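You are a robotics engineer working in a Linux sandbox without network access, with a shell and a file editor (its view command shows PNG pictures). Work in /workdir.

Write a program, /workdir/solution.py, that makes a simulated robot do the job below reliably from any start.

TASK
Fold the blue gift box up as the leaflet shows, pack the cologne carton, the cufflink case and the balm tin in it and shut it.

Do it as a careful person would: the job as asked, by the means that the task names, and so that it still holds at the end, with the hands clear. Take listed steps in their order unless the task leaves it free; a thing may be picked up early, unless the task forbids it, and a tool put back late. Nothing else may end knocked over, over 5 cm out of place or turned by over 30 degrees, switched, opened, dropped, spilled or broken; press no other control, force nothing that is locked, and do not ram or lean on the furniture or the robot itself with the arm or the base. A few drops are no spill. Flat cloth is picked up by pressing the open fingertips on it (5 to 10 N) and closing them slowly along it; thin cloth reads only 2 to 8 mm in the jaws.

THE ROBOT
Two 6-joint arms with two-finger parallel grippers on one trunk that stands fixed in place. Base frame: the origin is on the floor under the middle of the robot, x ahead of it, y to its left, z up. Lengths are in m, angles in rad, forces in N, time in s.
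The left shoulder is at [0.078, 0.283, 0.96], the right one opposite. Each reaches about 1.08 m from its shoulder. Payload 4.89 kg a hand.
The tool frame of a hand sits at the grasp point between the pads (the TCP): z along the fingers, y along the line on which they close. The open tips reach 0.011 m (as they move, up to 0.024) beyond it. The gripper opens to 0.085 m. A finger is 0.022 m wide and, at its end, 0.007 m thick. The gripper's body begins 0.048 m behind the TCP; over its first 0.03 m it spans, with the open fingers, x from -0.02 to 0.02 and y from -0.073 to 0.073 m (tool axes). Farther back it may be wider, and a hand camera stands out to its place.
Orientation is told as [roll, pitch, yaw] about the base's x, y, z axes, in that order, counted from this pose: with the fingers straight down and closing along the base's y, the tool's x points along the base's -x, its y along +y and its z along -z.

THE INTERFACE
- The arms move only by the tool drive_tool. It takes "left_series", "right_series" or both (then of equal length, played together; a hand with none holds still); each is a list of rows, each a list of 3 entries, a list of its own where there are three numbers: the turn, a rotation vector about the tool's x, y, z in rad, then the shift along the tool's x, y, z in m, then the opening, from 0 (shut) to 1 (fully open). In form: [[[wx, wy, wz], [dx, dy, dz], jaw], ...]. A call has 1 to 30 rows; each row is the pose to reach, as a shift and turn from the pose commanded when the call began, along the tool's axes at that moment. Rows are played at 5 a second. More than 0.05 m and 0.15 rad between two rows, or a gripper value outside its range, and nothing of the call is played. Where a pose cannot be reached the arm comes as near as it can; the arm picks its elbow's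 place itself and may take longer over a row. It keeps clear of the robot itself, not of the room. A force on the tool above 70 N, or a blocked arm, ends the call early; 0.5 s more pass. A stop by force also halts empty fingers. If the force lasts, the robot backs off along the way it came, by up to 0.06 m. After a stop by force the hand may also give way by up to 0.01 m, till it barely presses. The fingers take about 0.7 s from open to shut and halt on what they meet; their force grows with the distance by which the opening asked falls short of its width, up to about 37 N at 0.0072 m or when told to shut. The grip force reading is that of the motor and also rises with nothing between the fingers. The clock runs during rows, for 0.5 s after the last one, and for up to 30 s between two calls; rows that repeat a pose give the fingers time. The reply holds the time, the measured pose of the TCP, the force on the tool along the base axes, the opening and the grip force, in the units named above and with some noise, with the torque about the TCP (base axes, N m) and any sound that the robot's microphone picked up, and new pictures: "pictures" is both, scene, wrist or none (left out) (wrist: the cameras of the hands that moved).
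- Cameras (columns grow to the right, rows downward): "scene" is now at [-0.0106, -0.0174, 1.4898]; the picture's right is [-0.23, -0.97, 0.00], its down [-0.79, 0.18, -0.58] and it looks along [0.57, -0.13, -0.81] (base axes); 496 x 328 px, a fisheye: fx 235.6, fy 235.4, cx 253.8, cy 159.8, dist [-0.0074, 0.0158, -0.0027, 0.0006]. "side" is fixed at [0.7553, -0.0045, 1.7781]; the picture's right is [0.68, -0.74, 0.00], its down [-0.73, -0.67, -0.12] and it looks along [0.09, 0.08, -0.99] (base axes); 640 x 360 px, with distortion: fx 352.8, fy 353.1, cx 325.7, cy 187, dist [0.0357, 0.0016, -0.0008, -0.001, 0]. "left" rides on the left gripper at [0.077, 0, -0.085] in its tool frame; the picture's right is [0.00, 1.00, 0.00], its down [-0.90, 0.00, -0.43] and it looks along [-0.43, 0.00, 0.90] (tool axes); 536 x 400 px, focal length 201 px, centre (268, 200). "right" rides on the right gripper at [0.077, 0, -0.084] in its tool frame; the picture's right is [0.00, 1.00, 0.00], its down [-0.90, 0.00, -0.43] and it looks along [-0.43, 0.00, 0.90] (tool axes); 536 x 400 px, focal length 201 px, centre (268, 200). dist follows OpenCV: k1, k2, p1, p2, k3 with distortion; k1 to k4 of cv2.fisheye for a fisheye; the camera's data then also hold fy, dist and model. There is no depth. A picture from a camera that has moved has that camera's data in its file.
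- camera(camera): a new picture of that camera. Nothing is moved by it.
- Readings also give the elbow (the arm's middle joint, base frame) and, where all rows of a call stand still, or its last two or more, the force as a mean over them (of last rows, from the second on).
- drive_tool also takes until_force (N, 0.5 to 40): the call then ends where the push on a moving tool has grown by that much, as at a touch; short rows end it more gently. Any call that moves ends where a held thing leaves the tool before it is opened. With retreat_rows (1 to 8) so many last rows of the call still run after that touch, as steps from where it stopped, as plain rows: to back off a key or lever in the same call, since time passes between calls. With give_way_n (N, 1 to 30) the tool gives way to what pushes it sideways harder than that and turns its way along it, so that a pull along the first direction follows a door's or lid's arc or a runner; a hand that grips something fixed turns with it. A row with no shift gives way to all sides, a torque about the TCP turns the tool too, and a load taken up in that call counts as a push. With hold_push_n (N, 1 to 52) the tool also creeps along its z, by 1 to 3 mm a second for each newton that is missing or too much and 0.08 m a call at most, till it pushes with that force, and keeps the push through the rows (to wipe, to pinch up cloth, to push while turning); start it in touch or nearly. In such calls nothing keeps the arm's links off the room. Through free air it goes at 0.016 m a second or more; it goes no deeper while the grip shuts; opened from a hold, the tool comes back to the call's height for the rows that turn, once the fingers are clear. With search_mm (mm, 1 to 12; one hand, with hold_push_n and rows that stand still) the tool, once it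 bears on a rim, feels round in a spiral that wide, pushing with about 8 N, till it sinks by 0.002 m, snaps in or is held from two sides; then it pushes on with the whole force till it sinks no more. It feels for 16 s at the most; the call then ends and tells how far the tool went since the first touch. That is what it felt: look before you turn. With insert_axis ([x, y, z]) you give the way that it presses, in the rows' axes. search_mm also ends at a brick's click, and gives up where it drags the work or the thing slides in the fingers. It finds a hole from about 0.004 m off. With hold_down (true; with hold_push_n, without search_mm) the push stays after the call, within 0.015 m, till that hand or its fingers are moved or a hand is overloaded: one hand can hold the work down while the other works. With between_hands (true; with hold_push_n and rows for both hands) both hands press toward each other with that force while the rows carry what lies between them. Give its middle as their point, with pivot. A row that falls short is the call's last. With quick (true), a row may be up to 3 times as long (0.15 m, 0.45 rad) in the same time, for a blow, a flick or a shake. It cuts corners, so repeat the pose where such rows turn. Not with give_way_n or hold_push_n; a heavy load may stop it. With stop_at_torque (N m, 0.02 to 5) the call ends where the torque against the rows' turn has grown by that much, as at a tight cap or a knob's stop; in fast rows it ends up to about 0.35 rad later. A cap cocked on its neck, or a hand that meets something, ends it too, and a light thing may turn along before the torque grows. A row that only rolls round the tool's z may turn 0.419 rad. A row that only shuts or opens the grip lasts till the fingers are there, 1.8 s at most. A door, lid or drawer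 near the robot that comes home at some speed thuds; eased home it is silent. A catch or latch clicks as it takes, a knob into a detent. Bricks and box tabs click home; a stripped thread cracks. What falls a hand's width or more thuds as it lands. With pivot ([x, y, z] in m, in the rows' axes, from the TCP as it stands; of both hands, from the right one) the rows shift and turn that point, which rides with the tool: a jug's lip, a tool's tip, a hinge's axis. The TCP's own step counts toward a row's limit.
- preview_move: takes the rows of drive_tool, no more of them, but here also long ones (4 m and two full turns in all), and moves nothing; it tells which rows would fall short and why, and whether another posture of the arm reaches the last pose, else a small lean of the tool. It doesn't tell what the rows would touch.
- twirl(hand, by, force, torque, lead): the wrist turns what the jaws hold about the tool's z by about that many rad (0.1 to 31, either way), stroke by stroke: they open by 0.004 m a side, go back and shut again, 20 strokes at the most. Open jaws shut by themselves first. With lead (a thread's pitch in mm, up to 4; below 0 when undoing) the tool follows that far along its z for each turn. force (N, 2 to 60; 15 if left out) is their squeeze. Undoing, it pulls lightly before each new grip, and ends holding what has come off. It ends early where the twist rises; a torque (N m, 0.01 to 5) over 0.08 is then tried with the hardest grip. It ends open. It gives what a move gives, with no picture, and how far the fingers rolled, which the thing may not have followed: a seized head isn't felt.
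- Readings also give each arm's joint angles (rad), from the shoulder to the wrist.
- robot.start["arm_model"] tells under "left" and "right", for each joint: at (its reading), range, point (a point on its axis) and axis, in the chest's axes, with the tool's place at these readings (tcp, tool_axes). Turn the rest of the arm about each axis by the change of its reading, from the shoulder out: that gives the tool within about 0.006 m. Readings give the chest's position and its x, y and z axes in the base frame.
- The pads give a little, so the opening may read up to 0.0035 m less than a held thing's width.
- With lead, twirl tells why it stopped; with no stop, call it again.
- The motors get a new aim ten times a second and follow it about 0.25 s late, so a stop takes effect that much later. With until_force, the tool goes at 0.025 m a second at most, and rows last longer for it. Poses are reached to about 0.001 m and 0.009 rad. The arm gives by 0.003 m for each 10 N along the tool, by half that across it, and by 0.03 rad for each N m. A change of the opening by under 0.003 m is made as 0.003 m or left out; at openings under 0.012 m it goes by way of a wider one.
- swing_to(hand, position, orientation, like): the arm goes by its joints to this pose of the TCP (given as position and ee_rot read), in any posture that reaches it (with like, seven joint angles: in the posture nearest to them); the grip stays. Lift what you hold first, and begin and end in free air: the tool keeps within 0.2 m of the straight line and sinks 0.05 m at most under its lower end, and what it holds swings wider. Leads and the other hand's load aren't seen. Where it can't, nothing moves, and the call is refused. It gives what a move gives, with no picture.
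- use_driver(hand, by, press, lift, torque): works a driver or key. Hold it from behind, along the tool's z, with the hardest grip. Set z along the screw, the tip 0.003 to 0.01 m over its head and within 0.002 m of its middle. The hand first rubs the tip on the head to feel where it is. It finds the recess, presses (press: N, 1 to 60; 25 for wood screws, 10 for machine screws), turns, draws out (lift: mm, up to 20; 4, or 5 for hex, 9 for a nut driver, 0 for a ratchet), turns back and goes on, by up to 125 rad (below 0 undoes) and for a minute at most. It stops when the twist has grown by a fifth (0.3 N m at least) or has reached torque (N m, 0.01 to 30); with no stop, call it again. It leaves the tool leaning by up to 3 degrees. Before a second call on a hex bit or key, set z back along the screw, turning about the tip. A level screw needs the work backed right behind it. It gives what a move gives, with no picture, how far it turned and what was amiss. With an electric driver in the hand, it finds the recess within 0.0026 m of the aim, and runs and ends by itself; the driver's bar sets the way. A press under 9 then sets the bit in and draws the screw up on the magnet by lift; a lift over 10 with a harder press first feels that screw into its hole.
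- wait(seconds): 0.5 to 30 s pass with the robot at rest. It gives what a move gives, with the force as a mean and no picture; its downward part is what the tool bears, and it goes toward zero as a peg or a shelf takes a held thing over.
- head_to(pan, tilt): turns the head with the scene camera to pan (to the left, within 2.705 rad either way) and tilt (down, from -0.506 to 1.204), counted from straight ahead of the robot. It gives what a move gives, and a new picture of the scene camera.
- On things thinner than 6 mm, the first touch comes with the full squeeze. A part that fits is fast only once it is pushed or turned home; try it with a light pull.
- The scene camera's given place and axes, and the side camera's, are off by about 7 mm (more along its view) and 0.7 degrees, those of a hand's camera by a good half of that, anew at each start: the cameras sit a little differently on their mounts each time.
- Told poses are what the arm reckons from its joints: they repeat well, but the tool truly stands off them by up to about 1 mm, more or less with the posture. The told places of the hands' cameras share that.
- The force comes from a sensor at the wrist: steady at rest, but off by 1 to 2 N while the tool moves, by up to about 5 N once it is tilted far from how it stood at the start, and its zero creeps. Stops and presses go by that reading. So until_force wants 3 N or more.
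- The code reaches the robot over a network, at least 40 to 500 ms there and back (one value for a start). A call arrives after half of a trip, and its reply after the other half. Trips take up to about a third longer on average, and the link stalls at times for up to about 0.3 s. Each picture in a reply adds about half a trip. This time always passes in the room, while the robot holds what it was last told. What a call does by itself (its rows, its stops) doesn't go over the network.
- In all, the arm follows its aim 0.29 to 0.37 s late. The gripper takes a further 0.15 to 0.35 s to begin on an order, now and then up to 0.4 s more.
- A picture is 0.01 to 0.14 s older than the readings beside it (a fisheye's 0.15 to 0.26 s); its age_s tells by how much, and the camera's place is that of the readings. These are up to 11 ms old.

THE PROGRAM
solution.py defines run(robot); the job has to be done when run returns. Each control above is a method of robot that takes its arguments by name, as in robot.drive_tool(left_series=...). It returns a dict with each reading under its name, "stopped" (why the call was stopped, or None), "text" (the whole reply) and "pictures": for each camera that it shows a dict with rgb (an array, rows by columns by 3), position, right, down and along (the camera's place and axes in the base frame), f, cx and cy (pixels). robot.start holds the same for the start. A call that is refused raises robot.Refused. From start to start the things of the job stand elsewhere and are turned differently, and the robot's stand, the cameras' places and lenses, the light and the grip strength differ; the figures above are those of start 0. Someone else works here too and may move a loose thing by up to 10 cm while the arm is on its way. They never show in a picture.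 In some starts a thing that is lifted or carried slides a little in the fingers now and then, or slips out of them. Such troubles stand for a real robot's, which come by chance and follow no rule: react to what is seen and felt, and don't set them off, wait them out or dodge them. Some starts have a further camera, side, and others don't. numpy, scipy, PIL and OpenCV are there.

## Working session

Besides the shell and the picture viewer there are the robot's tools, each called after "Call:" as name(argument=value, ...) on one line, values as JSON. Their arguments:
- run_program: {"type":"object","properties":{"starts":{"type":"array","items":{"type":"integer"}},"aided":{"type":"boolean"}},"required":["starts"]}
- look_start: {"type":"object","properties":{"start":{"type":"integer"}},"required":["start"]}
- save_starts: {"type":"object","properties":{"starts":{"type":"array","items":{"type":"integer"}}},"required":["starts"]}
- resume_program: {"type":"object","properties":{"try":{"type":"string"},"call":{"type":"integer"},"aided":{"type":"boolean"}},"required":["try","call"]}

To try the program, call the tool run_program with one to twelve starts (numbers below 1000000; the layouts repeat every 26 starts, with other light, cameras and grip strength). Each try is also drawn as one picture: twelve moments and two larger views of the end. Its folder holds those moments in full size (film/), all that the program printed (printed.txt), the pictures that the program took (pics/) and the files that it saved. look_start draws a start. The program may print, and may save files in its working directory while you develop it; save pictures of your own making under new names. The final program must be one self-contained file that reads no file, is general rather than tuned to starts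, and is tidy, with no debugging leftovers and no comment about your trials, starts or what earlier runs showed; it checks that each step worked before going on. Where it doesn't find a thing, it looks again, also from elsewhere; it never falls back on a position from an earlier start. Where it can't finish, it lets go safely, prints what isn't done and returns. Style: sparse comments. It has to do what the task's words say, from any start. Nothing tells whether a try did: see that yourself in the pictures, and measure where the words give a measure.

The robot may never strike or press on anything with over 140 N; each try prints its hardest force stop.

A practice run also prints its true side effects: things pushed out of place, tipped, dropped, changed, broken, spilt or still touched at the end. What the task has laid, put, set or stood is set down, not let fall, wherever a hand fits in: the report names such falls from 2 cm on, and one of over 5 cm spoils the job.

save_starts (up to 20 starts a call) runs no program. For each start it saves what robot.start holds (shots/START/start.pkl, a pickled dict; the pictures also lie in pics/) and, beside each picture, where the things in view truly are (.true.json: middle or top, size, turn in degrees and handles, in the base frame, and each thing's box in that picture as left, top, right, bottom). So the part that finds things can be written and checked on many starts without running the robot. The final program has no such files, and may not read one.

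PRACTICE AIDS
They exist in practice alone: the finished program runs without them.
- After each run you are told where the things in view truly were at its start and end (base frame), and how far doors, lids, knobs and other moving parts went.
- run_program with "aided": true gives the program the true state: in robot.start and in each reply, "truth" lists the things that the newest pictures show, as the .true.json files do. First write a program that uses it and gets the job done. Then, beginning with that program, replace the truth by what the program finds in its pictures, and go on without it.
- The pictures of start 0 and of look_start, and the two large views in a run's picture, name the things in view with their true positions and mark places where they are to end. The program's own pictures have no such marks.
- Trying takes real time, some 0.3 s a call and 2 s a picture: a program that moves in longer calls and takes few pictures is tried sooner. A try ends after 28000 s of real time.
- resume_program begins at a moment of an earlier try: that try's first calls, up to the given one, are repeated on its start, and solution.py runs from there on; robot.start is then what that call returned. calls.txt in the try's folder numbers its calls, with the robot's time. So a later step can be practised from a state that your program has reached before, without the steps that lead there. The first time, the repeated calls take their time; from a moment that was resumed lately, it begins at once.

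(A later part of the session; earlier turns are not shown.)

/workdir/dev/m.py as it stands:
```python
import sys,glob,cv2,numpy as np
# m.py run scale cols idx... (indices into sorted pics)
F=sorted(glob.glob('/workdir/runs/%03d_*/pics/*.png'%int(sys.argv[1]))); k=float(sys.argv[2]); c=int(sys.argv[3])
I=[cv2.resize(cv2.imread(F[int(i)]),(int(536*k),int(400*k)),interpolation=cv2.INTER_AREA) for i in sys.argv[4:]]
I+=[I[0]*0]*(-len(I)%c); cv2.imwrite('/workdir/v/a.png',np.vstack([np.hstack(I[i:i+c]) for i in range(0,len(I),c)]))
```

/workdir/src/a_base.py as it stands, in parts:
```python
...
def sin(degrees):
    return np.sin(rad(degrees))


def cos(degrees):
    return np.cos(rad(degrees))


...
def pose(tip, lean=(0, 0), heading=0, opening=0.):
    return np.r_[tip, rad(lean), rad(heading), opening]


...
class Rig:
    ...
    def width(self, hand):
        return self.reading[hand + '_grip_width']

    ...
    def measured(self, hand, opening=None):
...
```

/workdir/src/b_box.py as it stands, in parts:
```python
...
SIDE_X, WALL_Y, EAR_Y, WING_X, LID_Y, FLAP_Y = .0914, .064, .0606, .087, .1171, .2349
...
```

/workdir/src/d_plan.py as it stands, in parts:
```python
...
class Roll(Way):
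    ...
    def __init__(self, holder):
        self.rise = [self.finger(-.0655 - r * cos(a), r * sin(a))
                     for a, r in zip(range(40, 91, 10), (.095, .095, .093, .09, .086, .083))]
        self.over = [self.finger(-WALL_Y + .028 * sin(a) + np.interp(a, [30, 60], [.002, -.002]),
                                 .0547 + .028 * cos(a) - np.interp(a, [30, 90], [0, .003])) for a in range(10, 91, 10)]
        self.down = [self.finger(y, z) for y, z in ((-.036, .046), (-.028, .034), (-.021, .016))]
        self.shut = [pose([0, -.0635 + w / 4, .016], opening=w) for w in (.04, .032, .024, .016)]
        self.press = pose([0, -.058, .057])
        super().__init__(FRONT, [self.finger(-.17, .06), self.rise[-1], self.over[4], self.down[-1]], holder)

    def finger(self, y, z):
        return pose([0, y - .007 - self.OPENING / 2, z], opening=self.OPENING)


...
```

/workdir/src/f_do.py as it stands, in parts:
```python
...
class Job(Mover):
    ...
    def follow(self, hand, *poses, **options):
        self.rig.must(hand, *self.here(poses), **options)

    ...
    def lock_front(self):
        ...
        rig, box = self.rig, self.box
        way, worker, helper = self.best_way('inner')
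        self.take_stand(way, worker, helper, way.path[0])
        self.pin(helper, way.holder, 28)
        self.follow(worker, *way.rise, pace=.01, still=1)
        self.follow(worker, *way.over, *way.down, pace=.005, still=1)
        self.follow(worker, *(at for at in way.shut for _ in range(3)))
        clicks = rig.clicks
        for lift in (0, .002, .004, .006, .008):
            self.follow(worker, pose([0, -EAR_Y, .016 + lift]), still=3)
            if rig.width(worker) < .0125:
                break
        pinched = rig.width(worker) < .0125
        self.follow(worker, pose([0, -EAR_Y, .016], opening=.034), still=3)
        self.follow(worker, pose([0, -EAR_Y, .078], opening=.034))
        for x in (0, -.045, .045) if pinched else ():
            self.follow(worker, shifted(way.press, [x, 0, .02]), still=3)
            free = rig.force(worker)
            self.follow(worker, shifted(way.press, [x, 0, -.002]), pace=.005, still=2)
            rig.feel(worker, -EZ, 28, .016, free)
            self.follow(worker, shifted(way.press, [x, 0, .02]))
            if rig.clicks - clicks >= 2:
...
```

```bash
cd /workdir && cat src/e_job.py src/z_dev.py src/m.py; cat /tmp/roll.txt; cat dev/rs dev/raw dev/lg src/mk
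```

```text
class Worker:
    """Knows the table and what is on it, looks at it and gets the hands about."""

    def __init__(self, robot):
        self.robot, self.rig = robot, Rig(robot)
        self.cameras = {name: Camera() for name in ('scene', *HANDS)}
        self.box, self.leaflet = Box(), Leaflet()
        self.gifts = [Gift('cologne carton', 'cream', (.088, .032, .023), paint=(0, 1, .5)),
                      Gift('balm tin', 'green', (.049, .049, .02), round_=True),
                      Gift('cufflink case', 'red', (.05, .04, .022))]
        self.table = self.layout = None

    @property
    def level(self):
        return self.box.place[2]

    def here(self, poses):
        return in_room(self.box.place, poses)

    def view(self, camera):
        view = View(self.cameras[camera], self.robot.camera(camera=camera)['pictures'][camera], self.rig.pose)
        if self.layout:
            view.hide_behind(self.leaflet)
        return view

    def head_view(self, pan, tilt=.82):
        self.rig.note(self.robot.head_to(pan=float(pan), tilt=tilt))
        return self.view('scene')

    def clutter(self, without=None):
        return np.vstack([thing.cloud() for thing in (self.box, *self.gifts)
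                          if thing is not without and thing.place is not None])

    def aside(self, hand):
        return pose([.38, .58 * OUTWARD[hand], self.level + .36])

    def way_to(self, hand, target, least):
        here, clutter = self.rig.pose[hand], cKDTree(self.clutter())
        for height in self.level + np.arange(least, .42, .03):
            start, end = raised(here, height), raised(target, height)
            middle = (start + end) / 2
            for shift in (0, EY * OUTWARD[hand] * .12, -EX * .12):
                across = steps_through([start, shifted(middle, shift), end])
                rows = np.vstack([here, steps_through([here, start]), across, steps_through([end, target])])
                room = self.rig.room(hand, rows)
                if (room.min() > min(.008, room[0] - .002, room[-1] - .002) and room[-1] > -.003
                        and Arm(hand, across).gap_to_things(clutter).min() > .015):
                    return start, shifted(middle, shift), end
        return None

    def travel(self, hand, target, least=.06):
        """Up, across and down; the other hand makes way if it has to."""
        self.rig.settle(hand)
        way = self.way_to(hand, target, least)
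        if way is None and not np.allclose(self.rig.pose[OTHER[hand]], self.aside(OTHER[hand]), atol=.02):
            way_aside = self.way_to(OTHER[hand], self.aside(OTHER[hand]), .06)
            if way_aside:
                self.rig.must(OTHER[hand], way_aside[0], *way_aside)
            way = self.way_to(hand, target, least)
        if way is None:
            raise Trouble(f'the {hand} arm finds no free way')
        start, middle, end = way
        near = shifted(target, EZ * min(.02, end[2] - target[2]))
        self.rig.must(hand, start, start, middle, end, end, near, (near + target) / 2, target)

    def both_to(self, targets):
        """First the hand that the other one hinders less."""
        order = sorted(targets, key=lambda hand: self.way_to(hand, targets[hand], .06) is None)
        for hand in order + order:
            if not np.allclose(self.rig.pose[hand], targets[hand], atol=.003):
                self.travel(hand, targets[hand])
        if not all(np.allclose(self.rig.pose[hand], targets[hand], atol=.003) for hand in order):
            raise Trouble("the arms are in each other's way")

    def viewpoint(self, hand, spot, distance, heading=0, floor=0., opening=0.):
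        """A pose from which this hand's camera has the spot in view, leaning no more than it must."""
        toward = unit(np.array([.06, .42 * OUTWARD[hand]]) - spot[:2])
        for lean in range(0, 55, 5):
            at = pose(spot[:3], toward * lean, heading, opening)
            axes = tool_axes(at)
            at[:3] -= axes[:, 2] * (distance - .109) + axes[:, 0] * (.077 - .15 * distance)
            at = raised(at, self.level + floor)
            arm = Arm(hand, at)
            if arm.slack[0] > .015 and arm.gap_to_things(self.rig.obstacles)[0] > .025 and (
                    arm.gap_to_things(cKDTree(self.clutter()))[0] > .02 and arm.gap_to_table(self.level)[0] > .03):
                return at
        return None

    def overview(self, back=0.):
        """Pictures of the whole work place from high up, two by each hand."""
        views = []
        middle = points_at(self.box.place, [0, .05, 0])
        for hand in HANDS:
            s = OUTWARD[hand]
            for heading, off in ((0, [-.03, .07 * s, 0]), (-90 * s, [.04, .03 * s, 0])):
                at = self.viewpoint(hand, middle + off - EX * back, .42 + back, heading, floor=.31)
                if at is not None:
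                    self.travel(hand, at, .31)
                    views.append(self.view(hand))
            self.travel(hand, self.aside(hand), .31)
        return views

    def survey(self):
        rig, box = self.rig, self.box
        seen = find_blank(box, [View(self.cameras['scene'], self.robot.start['pictures']['scene'], rig.pose)])
        for hand in HANDS:
            rig.must(hand, raised(rig.pose[hand], self.level + .36))
        for hand in HANDS:
            self.travel(hand, self.aside(hand), .36)
        for pan in [np.arctan2(box.place[1] + .08, box.place[0]) if seen else .3, 0, .6, -.6]:
            head = self.head_view(pan)
            if find_blank(box, [head]):
                break
        else:
            raise Trouble('the flat box is not to be seen')
        views = [head]
        for back in (0, .08):
            views += self.overview(back)
            wrist = views[1:]
            for view in wrist:
                view.learn_colours(box.cloud())
            box.place = search(box, wrist[-4:], box.place, .14, box.place[3] + rad(np.arange(-40, 41, 2)), .006)[0]
            for view in wrist:
                view.learn_colours(box.cloud())
            fit(box, wrist, height=True, reaches=(14, 8))
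            if (fit(box, wrist, height=True, cameras=[self.cameras[hand] for hand in HANDS]) > .8
                    and find_leaflet(self.leaflet, views, box.place)):
                break
        else:
            raise Trouble('the flat box and its leaflet cannot be made out')
        for view in views:
            view.hide_behind(self.leaflet)
        self.table = Table(views, box)
        self.layout = Layout(self.table, self.leaflet, box)
        rig.obstacles = self.layout.obstacles
        for gift in self.gifts:
            self.locate(gift, views, box.place, .6)
        self.feel_level()
        if fit(box, wrist, cameras=[self.cameras[hand] for hand in HANDS], reaches=(4, 2)) < .8:
            raise Trouble('the table is not where the pictures showed it')
        fit(box, [head], cameras=[self.cameras['scene']], reaches=(5, 2), still=True)
        for gift in self.gifts:
            if not self.locate(gift, views, box.place, .6):
                self.look_at(gift)

    def feel_level(self):
        """Touches the flat box to learn the height of the table."""
        rig = self.rig
        spots = [pose(points_at(self.box.place, [x, y, .022])) for x in (0, -.06, .06) for y in (0, .09, .18)]
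        hand, at = max(itertools.product(HANDS, spots), key=lambda each: min(
            .03, self.own_room(*each), self.table.depth(each[1][:3]) - .02))
        self.travel(hand, at)
        if rig.move(hand, shifted(at, -EZ * .04), pace=.003, until_force=4):
            raise Trouble('there is no table under the box')
        rig.must(hand, shifted(rig.pose[hand], EZ * .002), still=2)
        rig.feel(hand, -EZ, 4, .008)
        self.box.place[2] = rig.measured(hand)[2] - CARD
        rig.must(hand, at)

    def own_room(self, hand, poses):
        arm = Arm(hand, poses)
        return min(arm.slack.min() + .01, arm.gap_to_things(self.rig.obstacles).min())

    def locate(self, gift, views, centre, half):
        """Takes the gift's place from these pictures if they show it well."""
        before, size = gift.place, gift.size
        yaws = rad(np.arange(0, 1 if gift.round else 180, 10))
        place = np.r_[centre[:2], self.level, 0]
        for reach, cell in ((half, .005), (.025, .003)):
            place, score = search(gift, views, place, reach, yaws, cell, lambda spots: self.table.depth(spots) > -.01)
        tries = []
        if score > .35:
            drop = cast(self.box.prisms(), place[:3] + EZ * .01, -EZ[None])[0][0]
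            place[2] += CARD * (drop < .01)
            for lay, turn in gift.lays():
                gift.lay(lay)
                gift.place = place + [0, 0, 0, turn]
                quality = fit(gift, views, reaches=(7, 4, 2))
                tries.append((quality - .1 * (lay != size), lay, gift.place))
        quality, lay, place = max(tries, key=lambda each: each[0], default=(0, size, before))
        gift.lay(lay if quality > .5 else size)
        gift.place = place if quality > .5 else before
        return quality > .5

    def look_at(self, gift, hands=HANDS):
        """Finds the gift from close by, or failing that from farther off and then from close by."""
        for distance, half in ((.2, .12), (.33, .3), (None, .7), (.2, .12), (.24, .15)):
            if distance is None or gift.place is None:
                views = self.overview() + [self.head_view(np.arctan2(self.box.place[1], self.box.place[0]))]
                self.locate(gift, views, self.box.place, .7)
                continue
            options = [(hand, self.viewpoint(hand, gift.place, distance + more)) for more in (0, .05, .1)
                       for hand in hands]
            options = [(hand, at) for hand, at in options if at is not None]
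            if options:
                hand, at = min(options, key=lambda each: each[1][2] + .2 * np.hypot(*each[1][3:5])
                               + .05 * np.linalg.norm(each[1][:3] - self.rig.pose[each[0]][:3]))
                self.travel(hand, at)
                expected = gift.place
                if self.locate(gift, [self.view(hand)], expected, half) and distance < .3 and (
                        np.linalg.norm(gift.place[:2] - expected[:2]) < .04):
                    return
        raise Trouble(f'the {gift.name} is not to be found')

    def look_at_box(self, *panels):
        """Measures the box's place and its creases; those named may stand at any angle."""
        box = self.box
        for rise in (0, .07, .13):
            hands = hands_for(box.place)
            targets = {hands[role]: self.here(shifted(at, EZ * rise)) for role, at in LOOKOUTS.items()}
            if min(self.own_room(*each) for each in targets.items()) > .005:
                self.both_to(targets)
                views = [self.view(hand) for hand in HANDS]
            else:
                views = self.overview(rise / 2)
            before = box.place.copy(), dict(box.angles)
            for half, turns in ((0, 0), (.15, 40), (.3, 180)):
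                box.place, box.angles = before[0].copy(), dict(before[1])
                for _ in range(2 if half else 0):
                    box.place = search(box, views, box.place, half, box.place[3] + rad(np.arange(-turns, turns, 4)), .006)[0]
                fit(box, views, reaches=(10, 4))
                for panel in panels:
                    scan(box, views, panel)
                self.quality = fit(box, views, self.loose(panels), reaches=(5, 3, 2))
                if self.quality > .62:
                    for gift in self.gifts:
                        if gift.place is not None and not self.holds(gift):
                            self.locate(gift, views, gift.place, .13)
                    return
            box.place, box.angles = before
        raise Trouble('the box cannot be made out')

    def loose(self, panels):
        return [name for name, angle in self.box.angles.items() if angle > 3 or name in panels]

    def holds(self, gift):
        x, y, _ = points_in(self.box.place, gift.place[:3])
        return abs(x) < SIDE_X and abs(y) < WALL_Y and self.box.angles['inner'] > 45


import pickle, time, traceback, functools
np.set_printoptions(precision=1, suppress=True, linewidth=250)
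LOG = open('log.txt', 'w')
def say(*a): print(*a, file=LOG, flush=True)
class Spy:
    def __init__(s, robot):
        s.r = robot; s.start = robot.start; s.Refused = robot.Refused; s.n = 0; s.T = {}; s.t = 0; s.fmax = 0
        s.raw = open('raw.txt', 'w')
    def __getattr__(s, name):
        def call(**k):
            out = getattr(s.r, name)(**k); s.n += 1
            T = out.get('truth')
            if T and out.get('pictures'):
                T = T['things'] if isinstance(T, dict) else T
                s.T.update({t['name'].replace('blue gift box ', ''): dict(t, n=s.n) for t in T})
            if 'time_s' in out:
                s.t = out['time_s']
                extra = [l[:140] for l in out['text'].split('tilt:')[-1].split('\n')[1:] if 'as was asked' not in l and l.strip()]
                if extra and name != 'head_to' and not (k.get('until_force') and 'touch' in str(extra) and len(extra) < 2): say('   !!', s.n, extra)
                f = max(np.linalg.norm(out[h + '_contact_force']) for h in HANDS)
                if f > 40: say('   FORCE', s.n, f)
                P = JOB.box.place
                if P is not None:
                    print(s.n, name[0], ''.join(h[0] for h in HANDS if h + '_series' in k), *[str(x) for h in HANDS for x in (
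                        (points_in(P, out[h + '_position'] - Rotation.from_euler('xyz', out[h + '_ee_rot']).as_matrix()[:, 2] * finger_reach(out[h + '_grip_width'])) * 1e3).round(1),
                        np.r_[turned(np.array(out[h + '_contact_force'][:2]), -P[3]), out[h + '_contact_force'][2]], 'w%.1f/%.0f' % (out[h + '_grip_width'] * 1e3, out[h + '_finger_force']))], file=s.raw, flush=True)
            return out
        return call
def short(k): return k[0] + ''.join('-+'[i > 0] for i in k[1:]) if isinstance(k, tuple) and 0 else (k[0][0] + ''.join('-+'[i > 0] for i in k[1:]) if isinstance(k, tuple) else k[:2])
TN = {('side', -1): 'left side', ('side', 1): 'right side', ('ear', -1, -1): 'left front ear', ('ear', 1, -1): 'right front ear', ('ear', -1, 1): 'left back ear', ('ear', 1, 1): 'right back ear',
      ('wing', -1): 'left lid wing', ('wing', 1): 'right lid wing', 'front': 'front wall', 'top': 'wall top', 'inner': 'inner wall', 'back': 'back wall', 'base': 'back wall', 'lid': 'lid', 'flap': 'lid flap'}
def box_line(j):
    T = {k: t for k, t in SPY.T.items() if t['n'] >= SPY.n - 1}; P = j.box.place; o = '%.3f %.3f %.0f' % (P[0], P[1], np.degrees(P[3]))
    if 'blue gift box' in T:
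        b = T['blue gift box']; c = points_in(P, b['centre']) * 1e3; c[1] -= 64 * (1 - cos(b['tilt']))
        o += ' err(%.1f %.1f %.1f)' % (c[0], c[1], wrap(b['yaw'] - np.degrees(P[3]), 360))
    for k, a in j.box.angles.items():
        t = T.get(TN[k], {}).get('now')
        if abs(a) > 2 or (t and abs(t) > 4 and k not in ('base', 'back')): o += ' %s=%.0f' % (short(k), a) + ('/%.0f' % t if t is not None else '')
    return o
def gift_line(j, g):
    if g.place is None: return g.name[:3] + ' None'
    o = '%s %s' % (g.name[:3], (g.place * [1e3, 1e3, 1e3, 57.3]).round().astype(int)); t = SPY.T.get(g.name)
    if t and t['n'] >= SPY.n - 1: o += ' err(%.1f %.1f %.0f t%d)' % (*((np.array(t['centre'][:2]) - g.place[:2]) * 1e3), 0 if g.round else wrap(t['yaw'] - np.degrees(g.place[3]), 180), t['tilt'])
    return o
def save(j):
    pickle.dump(({k: v for k, v in j.__dict__.items() if k not in ('robot', 'rig')}, j.rig.pose, j.rig.clicks), open('state%03d.pkl' % SPY.n, 'wb'))
def trace(cls, name, after=None, before=None, keep=False):
    f = getattr(cls, name)
    def g(self, *a, **k):
        if keep: save(self)
        if before: say(SPY.n, '%.0fs' % SPY.t, name, before(self, *a))
        r = f(self, *a, **k)
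        if after: say(' ', SPY.n, name, after(self, r, *a))
        return r
    setattr(cls, name, g)
VIEWS = []
_view = Worker.view
def view(self, camera):
    v = _view(self, camera); pickle.dump((camera, v.picture, dict(self.rig.pose), self.box.place, dict(self.box.angles), SPY.T), open('view%03d.pkl' % SPY.n, 'wb')); return v
Worker.view = view
_fit = fit; Q = [0]
def fit(*a, **k):
    Q[0] = _fit(*a, **k); return Q[0]
_lab = Worker.look_at_box
trace(Worker, 'survey', lambda j, r: 'z%.4f %s | leaflet %s | %s' % (j.level, box_line(j), j.leaflet.place * [100, 100, 0, 57.3], ' '.join(gift_line(j, g) for g in j.gifts)))
trace(Worker, 'look_at_box', lambda j, r, *a: box_line(j) + ' q%.2f' % j.quality)
trace(Worker, 'look_at', lambda j, r, g, *a: gift_line(j, g))
trace(Mover, 'park', before=lambda j, g, *a: g.name)
trace(Mover, 'drag_gift', before=lambda j, g, *a: g.name)
trace(Mover, 'carry', lambda j, r, *a: r, lambda j, g, h, a, b: '%s %s %.0f>%.0f' % (g.name, h, np.degrees(a[5]), np.degrees(b[5])))
trace(Mover, 'slide_box', before=lambda j, r: r[-1] * [1e3, 1e3, 0, 57.3])
trace(Job, 'fold', before=lambda j, n, t, a: (n, round(t), j.best_way(n)[1]), keep=True)
trace(Job, 'sweep', before=lambda j, n, t, a: (n, round(t)), keep=True)
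for n in ('lock_front', 'lower_tray', 'shut'): trace(Job, n, before=lambda j: '', keep=True)
trace(Job, 'pack', before=lambda j, g: g.name, keep=True)
def peek(tag='', cam=None):
    for c in [cam] if cam else HANDS: SPY.camera(camera=c); SPY.n -= 0
    say('   peek', SPY.n, tag, ' '.join('%s=%.0f' % (''.join(w[0] for w in k.split()), t['now']) for k, t in SPY.T.items() if t['n'] >= SPY.n - 1 and abs(t.get('now', 0)) > 2))
def rest(j, name):
    S = list(STEPS); j.fold_up(S[S.index(name):]); j.finish()
def load(j, path):
    d, j.rig.pose, j.rig.clicks = pickle.loads(path); j.__dict__.update(d); j.rig.obstacles = j.layout.obstacles
def run(robot):
    global SPY, JOB
    import sys, types, __main__
    me = sys.modules.get(Box.__module__)
    if me is None: me = sys.modules[Box.__module__] = types.ModuleType(Box.__module__)
    for c in (Box, Gift, Leaflet, Camera, Table, Layout): setattr(me, c.__name__, c)
    SPY = Spy(robot); JOB = Job(SPY); t = time.time()
    try: main(JOB)
    except Exception as e:
        say('FAILED at', SPY.n, repr(e), [(f.name, f.lineno) for f in traceback.extract_tb(e.__traceback__) if len(f.name) > 2][2:]); print('FAILED', repr(e))
    say('end', SPY.n, '%.0fs' % SPY.t, 'real %.0f' % (time.time() - t), 'cpu %.0f' % time.process_time())
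def main(j):
    j.do()
way, worker, helper = j.best_way('inner')
j.take_stand(way, worker, helper, way.path[0]); j.pin(helper, way.holder, 28)
for tag,seg in [('rise',way.rise),('o20',way.over[:2]),('o40',way.over[2:4]),('o55',way.over[4:6]),('o70',way.over[6:7]),('o90',way.over[7:]),('d46',way.down[:1]),('d34',way.down[1:2]),('d16',way.down[2:]),('s2',way.shut)]:
    j.follow(worker,*seg,pace=.005,still=3); peek(tag,helper)
j.follow(worker, pose([0, -EAR_Y, .016]), still=3); peek('shut',helper)
#!/usr/bin/env python3
# rs RUN CALL 'code' : builds solution.py for resume_program
import sys,glob,base64,zlib,os
run,call,code=int(sys.argv[1]),int(sys.argv[2]),sys.argv[3]
b=base64.b64encode(zlib.compress(open(glob.glob(f'/workdir/runs/{run:03d}_*/state{call:03d}.pkl')[0],'rb').read())).decode()
open('/workdir/src/r.py','w').write(f"import base64,zlib\ndef main(j):\n    SPY.n={call}; load(j,zlib.decompress(base64.b64decode('{b}')))\n"+''.join('    '+l+'\n' for l in code.split('\n')))
os.system('/workdir/src/mk r.py')
#!/bin/sh
# raw run from to
awk -v a=$2 -v b=$3 '$1>=a && $1<=b' /workdir/runs/$(printf %03d $1)_*/raw.txt | sed 's/  */ /g; s/\[ /[/g; s/ \]/]/g' | cut -c1-140
#!/bin/sh
# lg [n last runs] [width]
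for d in $(ls -d /workdir/runs/* | sort | tail -${1:-1}); do echo "== $d"; cut -c1-${2:-220} $d/log.txt; done
#!/bin/sh
cd /workdir/src; cat a_base.py b_box.py c_see.py d_plan.py e_job.py f_do.py z_dev.py ${1:-m.py} > ../solution.py; python3 -m py_compile ../solution.py
```

```bash
cd /workdir && cat src/c_see.py
```

```text
def ramp(value, low, high):
    return np.clip((value - low) / (high - low), 0, 1)


def sample(image, pixels, outside=0.):
    flat = np.nan_to_num(pixels).astype(np.float32).reshape(-1, 2)
    padded = np.resize(flat, (len(flat) // 512 + 1, 512, 2))
    values = cv2.remap(image, padded, None, cv2.INTER_LINEAR, borderValue=outside)
    return values.reshape(-1)[:len(flat)].reshape(pixels.shape[:-1])


def grid_about(centre, half, cell):
    """Level points, with y growing by rows and x by columns."""
    steps = np.arange(-round(half / cell), round(half / cell) + 1) * cell
    x, y = np.meshgrid(steps, steps)
    return np.stack([x, y, 0 * x], -1) + centre[:3]


class Camera:
    """What has been learnt of a camera: the error of its mount and how it sees the table's colour."""

    def __init__(self):
        self.mount = np.zeros(6)
        self.wood = np.array([.22, .28])


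class View:
    def __init__(self, camera, picture, poses):
        self.camera, self.picture = camera, picture
        self.told_axes = np.array([picture[k] for k in ('right', 'down', 'along')]).T
        self.told_axes = Rotation.from_matrix(self.told_axes).as_matrix()
        self.focal = np.array([picture['f'], picture.get('fy', picture['f'])])
        self.centre = np.array([picture['cx'], picture['cy']])
        self.off_axis = np.linspace(0, 1.45, 600)
        self.radius = np.tan(self.off_axis)
        if picture.get('model') == 'fisheye':
            self.radius = self.off_axis * np.polyval(np.r_[np.array(picture['dist'])[::-1], 1], self.off_axis ** 2)
        self.logs = np.log(picture['rgb'].astype(np.float32) + 8)
        self.maps = {}
        height, width = self.logs.shape[:2]
        self.coarse_rays = self.rays(np.stack(np.meshgrid(np.arange(1.5, width, 4), np.arange(1.5, height, 4)), -1))
        self.clear = np.ones((height, width), np.float32)
        for hand in HANDS:
            to_ball = Arm(hand, poses[hand]).balls[0] - self.position
            square = (to_ball ** 2).sum(1) - (Arm.RADII * 1.15) ** 2
            self.hide((self.coarse_rays @ to_ball[square > 0].T > np.sqrt(square[square > 0])).any(-1))

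    def hide(self, coarse):
        mask = cv2.dilate(coarse.reshape(self.coarse_rays.shape[:2]).astype(np.float32), np.ones((3, 3)))
        self.clear *= 1 - cv2.resize(mask, self.clear.shape[::-1], interpolation=cv2.INTER_NEAREST)

    def hide_behind(self, thing):
        self.hide(cast(thing.prisms(), self.position, self.coarse_rays.reshape(-1, 3))[2] >= 0)

    @property
    def position(self):
        return self.picture['position'] + self.told_axes @ self.camera.mount[:3]

    @property
    def axes(self):
        return self.told_axes @ rot(self.camera.mount[3:])

    def project(self, points):
        q = (points - self.position) @ self.axes
        angle = np.arctan2(np.hypot(q[..., 0], q[..., 1]), q[..., 2])
        return unit(q[..., :2]) * np.interp(angle, self.off_axis, self.radius, right=99)[..., None] * self.focal \
            + self.centre

    def rays(self, pixels):
        q = (pixels - self.centre) / self.focal
        angle = np.interp(np.linalg.norm(q, axis=-1), self.radius, self.off_axis)[..., None]
        return np.concatenate([unit(q) * np.sin(angle), np.cos(angle)], -1) @ self.axes.T

    def sees(self, pixels):
        return sample(self.clear, pixels) > .99

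    def learn_colours(self, blue_points):
        pixels = self.project(blue_points)
        pixels = pixels[self.sees(pixels)]
        if len(pixels) > 50:
            r, g, b = (sample(self.logs[..., k], pixels) for k in range(3))
            self.camera.wood = np.array([np.median(r - g) + .56, np.median(g - b) + .6])
            self.maps.clear()

    def map(self, colour):
        """About 1 on that colour and 0 on the table."""
        if not self.maps:
            r, g, b = np.moveaxis(self.logs, -1, 0)
            warm, yellow = r - g - self.camera.wood[0], g - b - self.camera.wood[1]
            blue = -(warm + yellow) / 1.16
            around = cv2.medianBlur(self.picture['rgb'][::4, ::4, 1].copy(), 21).astype(np.float32)
            bright = g - np.log(cv2.resize(around, g.shape[::-1]) + 8)
            tint = warm - yellow
            pale = ramp(blue, .08, .22) * ramp(blue, .75, .55) * ramp(abs(tint), .3, .18)
            self.maps = {
                'blue': blue, 'red': ramp(tint, .05, .65), 'green': ramp(-tint, .03, .42),
                'cream': np.maximum(pale * ramp(bright, -.05, .25), .6 * ramp(-tint, .1, .25)),
                'white': ramp(blue, .1, .35) * ramp(blue, .85, .65) * ramp(g - np.median(g), -.3, .1),
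                'wood': ramp(abs(blue), .17, .07) * ramp(abs(tint), .16, .08) * ramp(g - np.median(g), -.6, -.3)}
            self.maps = {name: image.astype(np.float32) for name, image in self.maps.items()}
        return self.maps[colour]


def painted(thing, kind):
    return np.array([*thing.paint, 0.])[kind]


def search(thing, views, centre, half, yaws, cell, allowed=None):
    """The place near the centre where the pictures best show the thing's faces and none of its colour round them."""
    own = thing.shape(thing.angles)
    middles = own[:, 1].mean(1, keepdims=True)
    shares = np.linspace(0, 1, 2 + 48 // own[:, 1, :, 0].size, endpoint=False)
    border = np.concatenate([own[:, 1] + (np.roll(own[:, 1], -1, 1) - own[:, 1]) * k for k in shares], 1)
    out = unit(border - middles)
    inner = np.concatenate([border - 1.5 * cell * out, (border + middles)[:, ::3] / 2], 1).reshape(-1, 3)
    outer = (border + 2.5 * cell * out).reshape(-1, 3)
    points = np.vstack([inner[::len(inner) // 150 + 1], outer])
    inside = np.arange(len(points)) < len(points) - len(outer)
    rim, size = int(np.linalg.norm(points[:, :2], axis=1).max() / cell) + 2, 2 * round(half / cell) + 1
    grid = grid_about(centre, (size // 2 + rim) * cell, cell)
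    scores = np.zeros((len(yaws), size, size), np.float32)
    level = .7 if thing.colour == 'blue' else .5
    for view in views:
        evidence = (2 * ramp(view.map(thing.colour), level - .2, level + .2) - 1) * view.clear
        layers = {}
        for score, yaw in zip(scores, yaws):
            place = np.r_[centre[:3], yaw]
            spots = points_at(place, points)
            looks = painted(thing, cast(thing.prisms(place), view.position, unit(spots - view.position))[2])
            cells = np.round((spots - centre[:3]) / cell).astype(int)
            for sign, chosen in ((1, inside & (looks == 1)), (-1, ~inside & (looks == 0))):
                for i, j, k in cells[chosen & (looks == 1).any()]:
                    if k not in layers:
                        layers[k] = sample(evidence, view.project(grid + EZ * k * cell))
                    score += layers[k][rim + j:rim + j + size, rim + i:rim + i + size] * float(sign / 2 / chosen.sum())
    spots = grid[rim:-rim, rim:-rim]
    if allowed:
        scores[:, ~allowed(spots)] = -1
    best = np.unravel_index(scores.argmax(), scores.shape)
    return np.r_[spots[best[1:]], yaws[best[0]]], scores.max()


class Edges:
    """Points on the thing's edges that should show in a view, and where across them the picture has these edges."""
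    ACROSS = np.arange(-3.75, 4, .5)
    BLUR = np.exp(-((ACROSS[:, None] - ACROSS) / 1.1) ** 2)
    BLUR /= BLUR.sum(0)

    def __init__(self, thing, view, reach, angles=None, parts=None):
        self.view = view
        prisms = thing.prisms(angles=angles)
        index = np.arange(prisms.size // 3).reshape(prisms.shape[:3])
        index = index if parts is None else index[parts]
        a, b = np.r_[index.ravel(), index[:, 0].ravel()], np.r_[np.roll(index, -1, 2).ravel(), index[:, 1].ravel()]
        corners = prisms.reshape(-1, 3)
        spacing = 3 * np.linalg.norm(thing.place[:3] - view.position) / view.focal[0]
        counts = np.round(np.linalg.norm(corners[a] - corners[b], axis=1) / spacing).astype(int)
        self.a, self.b = np.repeat(a, counts), np.repeat(b, counts)
        self.share = np.concatenate([(np.arange(n) + .5) / max(n, 1) for n in counts])[:, None]
        points = self.points(prisms)
        pixels = view.project(points)
        along = unit(view.project(points + .001 * unit(corners[self.b] - corners[self.a])) - pixels)
        normal = along[:, ::-1] * [1, -1]

        def across(offsets):
            return pixels[keep, None] + normal[keep, None] * np.array(offsets)[:, None]

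        keep = np.arange(len(points))
        keep = keep[view.sees(across([-4, 0, 4])).all(1)]
        far, _, kind = cast(prisms, view.position, view.rays(across([-.25, .25])).reshape(-1, 3))
        nearest = far.reshape(-1, 2).min(1) - np.linalg.norm(points[keep] - view.position, axis=1)
        keep = keep[(np.ptp(painted(thing, kind).reshape(-1, 2), axis=1) > .5) & (nearest > -.006)]
        kind = cast(prisms, view.position, view.rays(across(self.ACROSS)).reshape(-1, 3))[2]
        model = painted(thing, kind).reshape(-1, len(self.ACROSS)) @ self.BLUR
        model -= model.mean(1, keepdims=True)
        shifts = np.arange(-reach - .5, reach + .6, .5)
        line = across(np.arange(shifts[0] + self.ACROSS[0], shifts[-1] + self.ACROSS[-1] + .1, .5))
        seen = np.mean([sample(view.map(thing.colour), line + k * along[keep, None]) for k in (-1, 0, 1)], 0)
        seen = np.lib.stride_tricks.sliding_window_view(seen, len(self.ACROSS), axis=1)
        match = 1 - (seen - model[:, None]).var(2) / model.var(1, keepdims=True)
        rows = np.arange(len(keep))
        peak = 1 + (match - .15 * abs(shifts) / reach)[:, 1:-1].argmax(1)
        before, top, after = (match[rows, peak + k] for k in (-1, 0, 1))
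        shift = shifts[peak] + .5 * np.clip((after - before) / np.maximum(4 * top - 2 * before - 2 * after, 1e-6), -1, 1)
        good = (top > .45) & (seen[rows, peak].max(1) > (.75 if thing.colour == 'blue' else .5))
        strong = model.std(1) > .17
        self.expected, self.found = strong.sum(), (good & strong).sum()
        good &= strong
        keep = keep[good]
        self.a, self.b, self.share, self.normal = self.a[keep], self.b[keep], self.share[keep], normal[keep]
        self.pixels = pixels[keep] + self.normal * shift[good, None]

    def points(self, prisms):
        corners = prisms.reshape(-1, 3)
        return corners[self.a] + (corners[self.b] - corners[self.a]) * self.share

    def misfit(self, prisms):
        return ((self.view.project(self.points(prisms)) - self.pixels) * self.normal).sum(1)


def fit(thing, views, angles=(), height=False, cameras=(), reaches=(8, 4, 2), still=False):
    """Moves the thing, the named creases and the cameras' mounts onto the edges; gives the share of edges found."""
    spread = np.r_[.03, .03, .03 if height else 1e-6, .3, [12] * len(angles), ([.004] * 3 + [.007] * 3) * len(cameras)]
    spread[:4] *= 1e-5 if still else 1
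    prior = np.r_[thing.place, [thing.angles[name] for name in angles], np.zeros(6 * len(cameras))]

    def apply(x):
        values = prior + x * spread
        thing.place = values[:4]
        thing.angles.update(zip(angles, values[4:]))
        for camera, mount in zip(cameras, values[4 + len(angles):].reshape(-1, 6)):
            camera.mount = mount

    def cost(x):
        apply(x)
        prisms = thing.prisms()
        off = np.concatenate([each.misfit(prisms) for each in edges]) / (reach / 3)
        return np.r_[np.sign(off) * np.sqrt(np.log1p(off ** 2)), x]

    x = np.r_[np.zeros(4 + len(angles)), np.ravel([camera.mount for camera in cameras])] / spread
    for reach in reaches:
        edges = [Edges(thing, view, reach) for view in views]
        x = least_squares(cost, x, ftol=1e-4, max_nfev=15).x
        apply(x)
    edges = [Edges(thing, view, 1.5) for view in views]
    return sum(each.found for each in edges) / max(20, sum(each.expected for each in edges))


def scan(box, views, panel):
    """Sets the crease to the angle at which most of the panel's edges are found."""
    def support(angle):
        edges = [Edges(box, view, 2.5, {panel: angle}, box.parts([panel])) for view in views]
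        return sum(1.6 * each.found - .6 * each.expected for each in edges) - .03 * abs(angle - box.angles[panel])

    box.angles[panel] = max(np.arange(0., 126, 4), key=support)


def find_blank(box, views):
    tries = [search(box, views, np.array([.7, 0, height]), .55, rad(np.arange(0, 360, 6)), .01)
             for height in np.arange(.62, .87, .04)]
    box.place, score = max(tries, key=lambda each: each[1])
    if score < .45:
        return False
    box.place = search(box, views, box.place, .05, box.place[3] + rad(np.arange(-6, 7, 2)), .004)[0]
    for view in views:
        view.learn_colours(box.cloud())
    return fit(box, views, height=True, reaches=(4, 3, 2)) > .5


class Table:
    """The rectangle that takes in the most wood and the least else."""

    def __init__(self, views, box):
        cell, half = .008, 90
        grid = grid_about(box.place, half * cell, cell)
        votes = 0
        for view in views:
            card = cv2.dilate(np.float32(sample(view.map('blue'), view.project(grid)) > .75), np.ones((3, 3)))
            votes = votes + sample((2 * view.map('wood') - 1) * view.clear, view.project(grid)) * (1 - card)
        votes = votes.clip(-.6, 1) * (np.linalg.norm(grid - box.place[:3], axis=2) < half * cell)
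        best = -np.inf
        for yaw in rad(np.arange(0, 90, 1.)):
            place = np.r_[box.place[:3], yaw]
            turned_grid = points_at(place, grid_about(np.zeros(3), half * cell, cell))
            sums = cv2.integral(sample(votes, (turned_grid - grid[0, 0])[..., :2] / cell))
            limits = [[half - 15, half + 15], [half - 15, half + 15]]
            for axis in (0, 1) * 3:
                low, high = limits[1 - axis]
                profile = sums[high] - sums[low] if axis == 0 else sums[:, high] - sums[:, low]
                limits[axis] = [profile[:half].argmin(), half + profile[half:].argmax()]
            score = profile[limits[1][1]] - profile[limits[1][0]]
            if score > best:
                best, self.place, self.limits = score, place, (np.array(limits) - half - .5) * cell
        self.wood = best * cell ** 2

    def depth(self, points):
        """How far inside the edges these points lie."""
        local = points_in(self.place, np.asarray(points)[..., :2])
        return np.minimum(local - self.limits[:, 0], self.limits[:, 1] - local).min(-1)


def find_leaflet(leaflet, views, centre):
    def beside_wood(spots):
        wood = np.max([sample(view.map('wood') * view.clear, view.project(spots)) for view in views], 0)
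        return cv2.blur(wood, (9, 9)) > .2

    leaflet.place, score = search(leaflet, views, centre, .7, rad(np.arange(0, 360, 4)), .009, beside_wood)
    return score > .3 and fit(leaflet, views, reaches=(10, 5, 3)) > .4
```

```bash
cd /workdir && python3 - <<'E'
import re
p='src/d_plan.py'; s=open(p).read()
a=s.index("        self.rise = [self.finger(-.0655 - r"); b=s.index("        self.shut = [pose([0, -.0635")
s=s[:a]+'''        self.rise = [self.finger(-.0655 - .097 * cos(a), .097 * sin(a)) for a in range(40, 91, 10)]
        self.over = [self.finger(-WALL_Y + r * sin(a) + .002 * cos(a), .0547 + r * cos(a) - .003 * sin(a))
                     for a, r in zip(range(10, 91, 10), np.linspace(.043, .031, 9))]
        self.down = [self.finger(y, z) for y, z in ((-.03, .044), (-.024, .03), (-.021, .016))]
'''+s[b:]
open(p,'w').write(s)
E
dev/rs 31 228 "$(cat /tmp/roll.txt)"; ls runs | tail -8
```

```text
030_start1
031_start1
032_start1
033_start1
034_start1
035_start1
036_start1
037_start1
```

Call:
resume_program(try="031_start1", call=228, aided=true)

```text
start 1: the program ran to its end; ended at 548 s after 26 calls; force stops 0; side effects: gift box is still touched; gift box front is still touched; gift box inner is still touched; picture: runs/038_start1/film.png
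truly, at the start (base frame, m): blue gift box middle [0.675, 0.152, 0.741], turned -31.0 degrees; cologne carton middle [0.927, 0.121, 0.751], turned -1.0 degrees; blue gift box inside top [0.675, 0.153, 0.743], turned -31.0 degrees; cufflink case middle [0.482, -0.022, 0.751], turned -19.0 degrees; balm tin middle [0.948, -0.002, 0.75], turned 34.0 degrees; blue gift box inner wall middle [0.598, 0.023, 0.741], turned to -0.0 degrees (shut 90.0, open 0.0); blue gift box wall top middle [0.613, 0.048, 0.741], turned to -0.0 degrees (shut 90.0, open 0.0); blue gift box left back ear middle [0.619, 0.289, 0.741], turned to 0.0 degrees (shut 90.0, open 0.0); blue gift box left side middle [0.573, 0.212, 0.741], turned to -0.0 degrees (shut 90.0, open 0.0); blue gift box right front ear middle [0.73, 0.014, 0.741], turned to -0.0 degrees (shut 90.0, open 0.0); blue gift box front wall middle [0.628, 0.074, 0.741], turned to -0.0 degrees (shut 90.0, open 0.0); blue gift box left lid wing middle [0.675, 0.36, 0.741], turned to 0.0 degrees (shut 90.0, open 0.0); blue gift box left front ear middle [0.527, 0.135, 0.741], turned to -0.0 degrees (shut 90.0, open 0.0); blue gift box back wall middle [0.721, 0.23, 0.741], turned to -0.0 degrees (shut 90.0, open 0.0); blue gift box lid middle [0.765, 0.303, 0.741], turned to -0.0 degrees (shut 90.0, open 0.0); blue gift box right side middle [0.776, 0.091, 0.741], turned to -0.0 degrees (shut 90.0, open 0.0)
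truly, at the end (base frame, m): blue gift box middle [0.668, 0.141, 0.741], turned -31.0 degrees; cologne carton middle [0.927, 0.121, 0.751], turned -1.0 degrees; blue gift box inside top [0.669, 0.142, 0.743], turned -31.0 degrees; cufflink case middle [0.482, -0.022, 0.751], turned -19.0 degrees; balm tin middle [0.948, -0.002, 0.75], turned 34.0 degrees; blue gift box wall top middle [0.636, 0.088, 0.795], turned to 90.0 degrees (shut 90.0, open 0.0); blue gift box inner wall middle [0.642, 0.098, 0.77], turned to 72.7 degrees (shut 90.0, open 0.0); blue gift box front wall middle [0.635, 0.085, 0.768], turned to 88.8 degrees (shut 90.0, open 0.0); blue gift box back wall middle [0.714, 0.219, 0.741], turned to 0.0 degrees (shut 90.0, open 0.0); blue gift box right front ear middle [0.69, 0.057, 0.768], turned to 89.6 degrees (shut 90.0, open 0.0); blue gift box left front ear middle [0.584, 0.12, 0.768], turned to 89.6 degrees (shut 90.0, open 0.0); blue gift box right side middle [0.746, 0.094, 0.768], turned to 91.0 degrees (shut 90.0, open 0.0); blue gift box left side middle [0.589, 0.188, 0.768], turned to 90.9 degrees (shut 90.0, open 0.0); blue gift box right back ear middle [0.795, 0.17, 0.768], turned to -7.9 degrees (shut 90.0, open 0.0); blue gift box left back ear middle [0.632, 0.266, 0.768], turned to -6.7 degrees (shut 90.0, open 0.0); blue gift box lid middle [0.758, 0.292, 0.741], turned to -0.0 degrees (shut 90.0, open 0.0)
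truly, parts that move: blue gift box inner wall turns from 90 (shut) to 0 (open) degrees: -0 at the start, -0 to 72.7 on the way, 72.7 at the end; blue gift box wall top turns from 90 (shut) to 0 (open) degrees: -0 at the start, -0 to 93.1 on the way, 90 at the end; blue gift box left back ear turns from 90 (shut) to 0 (open) degrees: 0 at the start, -6.7 to 0 on the way, -6.7 at the end; blue gift box left side turns from 90 (shut) to 0 (open) degrees: -0 at the start, -0 to 91.7 on the way, 90.9 at the end; blue gift box right front ear turns from 90 (shut) to 0 (open) degrees: -0 at the start, -0 to 103.5 on the way, 89.6 at the end; blue gift box front wall turns from 90 (shut) to 0 (open) degrees: -0 at the start, -0 to 91.9 on the way, 88.8 at the end; blue gift box left lid wing turns from 90 (shut) to 0 (open) degrees: 0 at the start, 0 to 0 on the way, 0 at the end; blue gift box left front ear turns from 90 (shut) to 0 (open) degrees: -0 at the start, -0 to 104.1 on the way, 89.6 at the end
```

```bash
cd /workdir && dev/lg; dev/raw 38 228 270
```

```text
== /workdir/runs/038_start1
   peek 234 rise iw=5 wt=39 fw=71 rs=79 ls=81 lbe=-7 rbe=-8 rfe=96 lfe=98
   peek 236 o20 iw=6 wt=43 fw=78 rs=79 ls=81 lbe=-7 rbe=-8 rfe=96 lfe=98
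   peek 238 o40 iw=8 wt=47 fw=85 rs=79 ls=81 lbe=-7 rbe=-8 rfe=96 lfe=98
   peek 240 o55 iw=12 wt=51 fw=92 rs=81 ls=81 lbe=-7 rbe=-8 rfe=101 lfe=101
   peek 242 o70 iw=12 wt=62 fw=91 rs=83 ls=83 lbe=-7 rbe=-8 rfe=103 lfe=103
   peek 244 o90 iw=12 wt=86 fw=88 rs=90 ls=90 lbe=-7 rbe=-8 rfe=103 lfe=104
   peek 246 d46 iw=12 wt=90 fw=90 rs=92 ls=92 lbe=-7 rbe=-8 rfe=104 lfe=104
   peek 248 d34 iw=35 wt=84 fw=84 rs=92 ls=92 lbe=-7 rbe=-8 rfe=92 lfe=94
   peek 250 d16 iw=65 wt=88 fw=88 rs=91 ls=91 lbe=-7 rbe=-8 rfe=90 lfe=90
   peek 252 s2 iw=68 wt=93 fw=89 rs=91 ls=91 lbe=-7 rbe=-8 rfe=90 lfe=90
   peek 254 shut iw=73 wt=90 fw=89 rs=91 ls=91 lbe=-7 rbe=-8 rfe=90 lfe=90
end 254 548s real 53 cpu 1
229 d l [0.5 24.8 15.9] [0.2 1.3 -1.4] w0.0/34 [38.9 -121.9 209.9] [-0.5 0.4 -0.2] w0.0/34
230 d r [0.5 24.9 15.9] [0.2 1.1 -1.6] w0.0/34 [-0.4 -200.9 60.1] [0.1 0.5 0.] w47.9/0
231 d l [0.5 25. 6.6] [-3.3 -1.9 17.8] w0.0/34 [-0.7 -201.2 60.4] [-0. 0.4 0.4] w47.9/0
232 d l [0.6 25. 6.6] [-4. -3. 23.5] w0.0/34 [-0.8 -201.2 60.5] [-0.3 -0.2 0.2] w47.9/0
233 d r [1.3 25.8 6.5] [-2.9 -1.9 23.4] w0.0/34 [-0.2 -97. 97.3] [-0.1 -1.4 -0.3] w47.9/0
235 d r [1.4 25.8 6.5] [-2.7 -1.6 23.4] w0.0/33 [0. -79.7 93.6] [0.2 -1.3 1.] w47.9/0
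237 d r [1.4 25.8 6.5] [-2.1 -1.8 23.1] w0.0/34 [-0.4 -69.5 83.7] [-0.2 -0.5 2.5] w47.9/0
239 d r [1.5 25.9 6.5] [-2.2 -1.5 23.] w0.0/34 [-0.2 -63. 72.5] [-1.1 0.3 4.] w48.4/1
241 d r [1.5 25.9 6.5] [-2.2 -1.6 22.7] w0.0/34 [-0.4 -61.6 66.9] [-0.5 2.3 6.3] w48.4/2
243 d r [1.5 25.9 6.5] [-2.1 -1.1 22.6] w0.0/34 [-0. -62.9 55.4] [-0.6 1.3 6.7] w48.4/2
245 d r [1.6 26. 6.5] [-1.7 -1.2 22.6] w0.0/34 [-0.2 -58.8 51.4] [-1. 3.8 11.6] w49.3/4
247 d r [1.6 25.9 6.5] [-1.7 -1.9 23.5] w0.0/33 [-0.1 -50.5 38.4] [-1.8 10.1 11.1] w52.1/7
249 d r [1.6 25.9 6.5] [-1.8 -1.9 23.] w0.0/34 [-0. -50.9 19.2] [-0.7 2.2 4.6] w51.2/2
251 d r [1.6 25.9 6.5] [-1.1 -1.5 22.] w0.0/34 [0.3 -57.2 26.4] [-0.3 1.7 18.8] w19.3/10
253 d r [1.6 25.9 6.5] [-1.3 -1.2 22.1] w0.0/34 [0.3 -57.4 26.3] [-2.2 1. 17.4] w18.5/35
```

```bash
cd /workdir && python3 - <<'E'
p='src/f_do.py'; s=open(p).read()
old=s[s.index("        for lift in (0, .002, .004, .006, .008):"):s.index("        pinched = rig.width")]
new='''        self.follow(worker, pose([0, -EAR_Y, .016]), still=3)
        height = rig.measured(worker)[2] - self.level
        for lift in (.002, .004, .006, .009):
            if rig.width(worker) > .0125:
                self.follow(worker, pose([0, -EAR_Y, height + lift]), still=4)
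'''
s=s.replace(old,new)
s=s.replace("self.follow(worker, pose([0, -EAR_Y, .016], opening=.034), still=3)","self.follow(worker, pose([0, -EAR_Y, height], opening=.034), still=3)")
open(p,'w').write(s)
E
dev/rs 31 228 "j.lock_front(); save(j); peek()"
```

```text
(no output)
```

Call:
resume_program(try="031_start1", call=228, aided=true)

```text
start 1: the program ran to its end; ended at 568 s after 31 calls; force stops 0; side effects: none; picture: runs/039_start1/film.png
truly, at the start (base frame, m): blue gift box middle [0.675, 0.152, 0.741], turned -31.0 degrees; cologne carton middle [0.927, 0.121, 0.751], turned -1.0 degrees; blue gift box inside top [0.675, 0.153, 0.743], turned -31.0 degrees; cufflink case middle [0.482, -0.022, 0.751], turned -19.0 degrees; balm tin middle [0.948, -0.002, 0.75], turned 34.0 degrees; blue gift box inner wall middle [0.598, 0.023, 0.741], turned to -0.0 degrees (shut 90.0, open 0.0); blue gift box wall top middle [0.613, 0.048, 0.741], turned to -0.0 degrees (shut 90.0, open 0.0); blue gift box left back ear middle [0.619, 0.289, 0.741], turned to 0.0 degrees (shut 90.0, open 0.0); blue gift box left side middle [0.573, 0.212, 0.741], turned to -0.0 degrees (shut 90.0, open 0.0); blue gift box right front ear middle [0.73, 0.014, 0.741], turned to -0.0 degrees (shut 90.0, open 0.0); blue gift box front wall middle [0.628, 0.074, 0.741], turned to -0.0 degrees (shut 90.0, open 0.0); blue gift box left lid wing middle [0.675, 0.36, 0.741], turned to 0.0 degrees (shut 90.0, open 0.0); blue gift box left front ear middle [0.527, 0.135, 0.741], turned to -0.0 degrees (shut 90.0, open 0.0); blue gift box back wall middle [0.721, 0.23, 0.741], turned to -0.0 degrees (shut 90.0, open 0.0); blue gift box lid middle [0.765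, 0.303, 0.741], turned to -0.0 degrees (shut 90.0, open 0.0); blue gift box right side middle [0.776, 0.091, 0.741], turned to -0.0 degrees (shut 90.0, open 0.0)
truly, at the end (base frame, m): blue gift box middle [0.663, 0.132, 0.742], turned -30.0 degrees; cologne carton middle [0.927, 0.121, 0.751], turned -1.0 degrees; blue gift box inside top [0.664, 0.134, 0.743], turned -30.0 degrees; cufflink case middle [0.482, -0.022, 0.751], turned -19.0 degrees; balm tin middle [0.948, -0.002, 0.75], turned 34.0 degrees; blue gift box back wall middle [0.709, 0.211, 0.741], turned to -0.0 degrees (shut 90.0, open 0.0); blue gift box inner wall middle [0.621, 0.06, 0.797], turned to 62.0 degrees (shut 90.0, open 0.0); blue gift box left back ear middle [0.625, 0.259, 0.768], turned to -6.7 degrees (shut 90.0, open 0.0); blue gift box right back ear middle [0.793, 0.161, 0.768], turned to -7.9 degrees (shut 90.0, open 0.0); blue gift box left side middle [0.582, 0.18, 0.768], turned to 85.3 degrees (shut 90.0, open 0.0); blue gift box right side middle [0.744, 0.085, 0.768], turned to 85.7 degrees (shut 90.0, open 0.0); blue gift box right front ear middle [0.69, 0.05, 0.77], turned to 96.4 degrees (shut 90.0, open 0.0); blue gift box wall top middle [0.61, 0.041, 0.779], turned to 44.5 degrees (shut 90.0, open 0.0); blue gift box left front ear middle [0.579, 0.116, 0.77], turned to 98.1 degrees (shut 90.0, open 0.0); blue gift box lid middle [0.752, 0.285, 0.742], turned to 0.0 degrees (shut 90.0, open 0.0); blue gift box front wall middle [0.621, 0.059, 0.759], turned to 39.6 degrees (shut 90.0, open 0.0)
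truly, parts that move: blue gift box inner wall turns from 90 (shut) to 0 (open) degrees: -0 at the start, -0 to 110.3 on the way, 62 at the end; blue gift box wall top turns from 90 (shut) to 0 (open) degrees: -0 at the start, -0 to 69.9 on the way, 44.5 at the end; blue gift box left back ear turns from 90 (shut) to 0 (open) degrees: 0 at the start, -6.7 to 0 on the way, -6.7 at the end; blue gift box left side turns from 90 (shut) to 0 (open) degrees: -0 at the start, -0 to 92 on the way, 85.3 at the end; blue gift box right front ear turns from 90 (shut) to 0 (open) degrees: -0 at the start, -0 to 109 on the way, 96.4 at the end; blue gift box front wall turns from 90 (shut) to 0 (open) degrees: -0 at the start, -0 to 90 on the way, 39.6 at the end; blue gift box left lid wing turns from 90 (shut) to 0 (open) degrees: 0 at the start, 0 to 0 on the way, 0 at the end; blue gift box left front ear turns from 90 (shut) to 0 (open) degrees: -0 at the start, -0 to 110.2 on the way, 98.1 at the end
FAILED Trouble('the tabs of the front wall have not clicked home')
```

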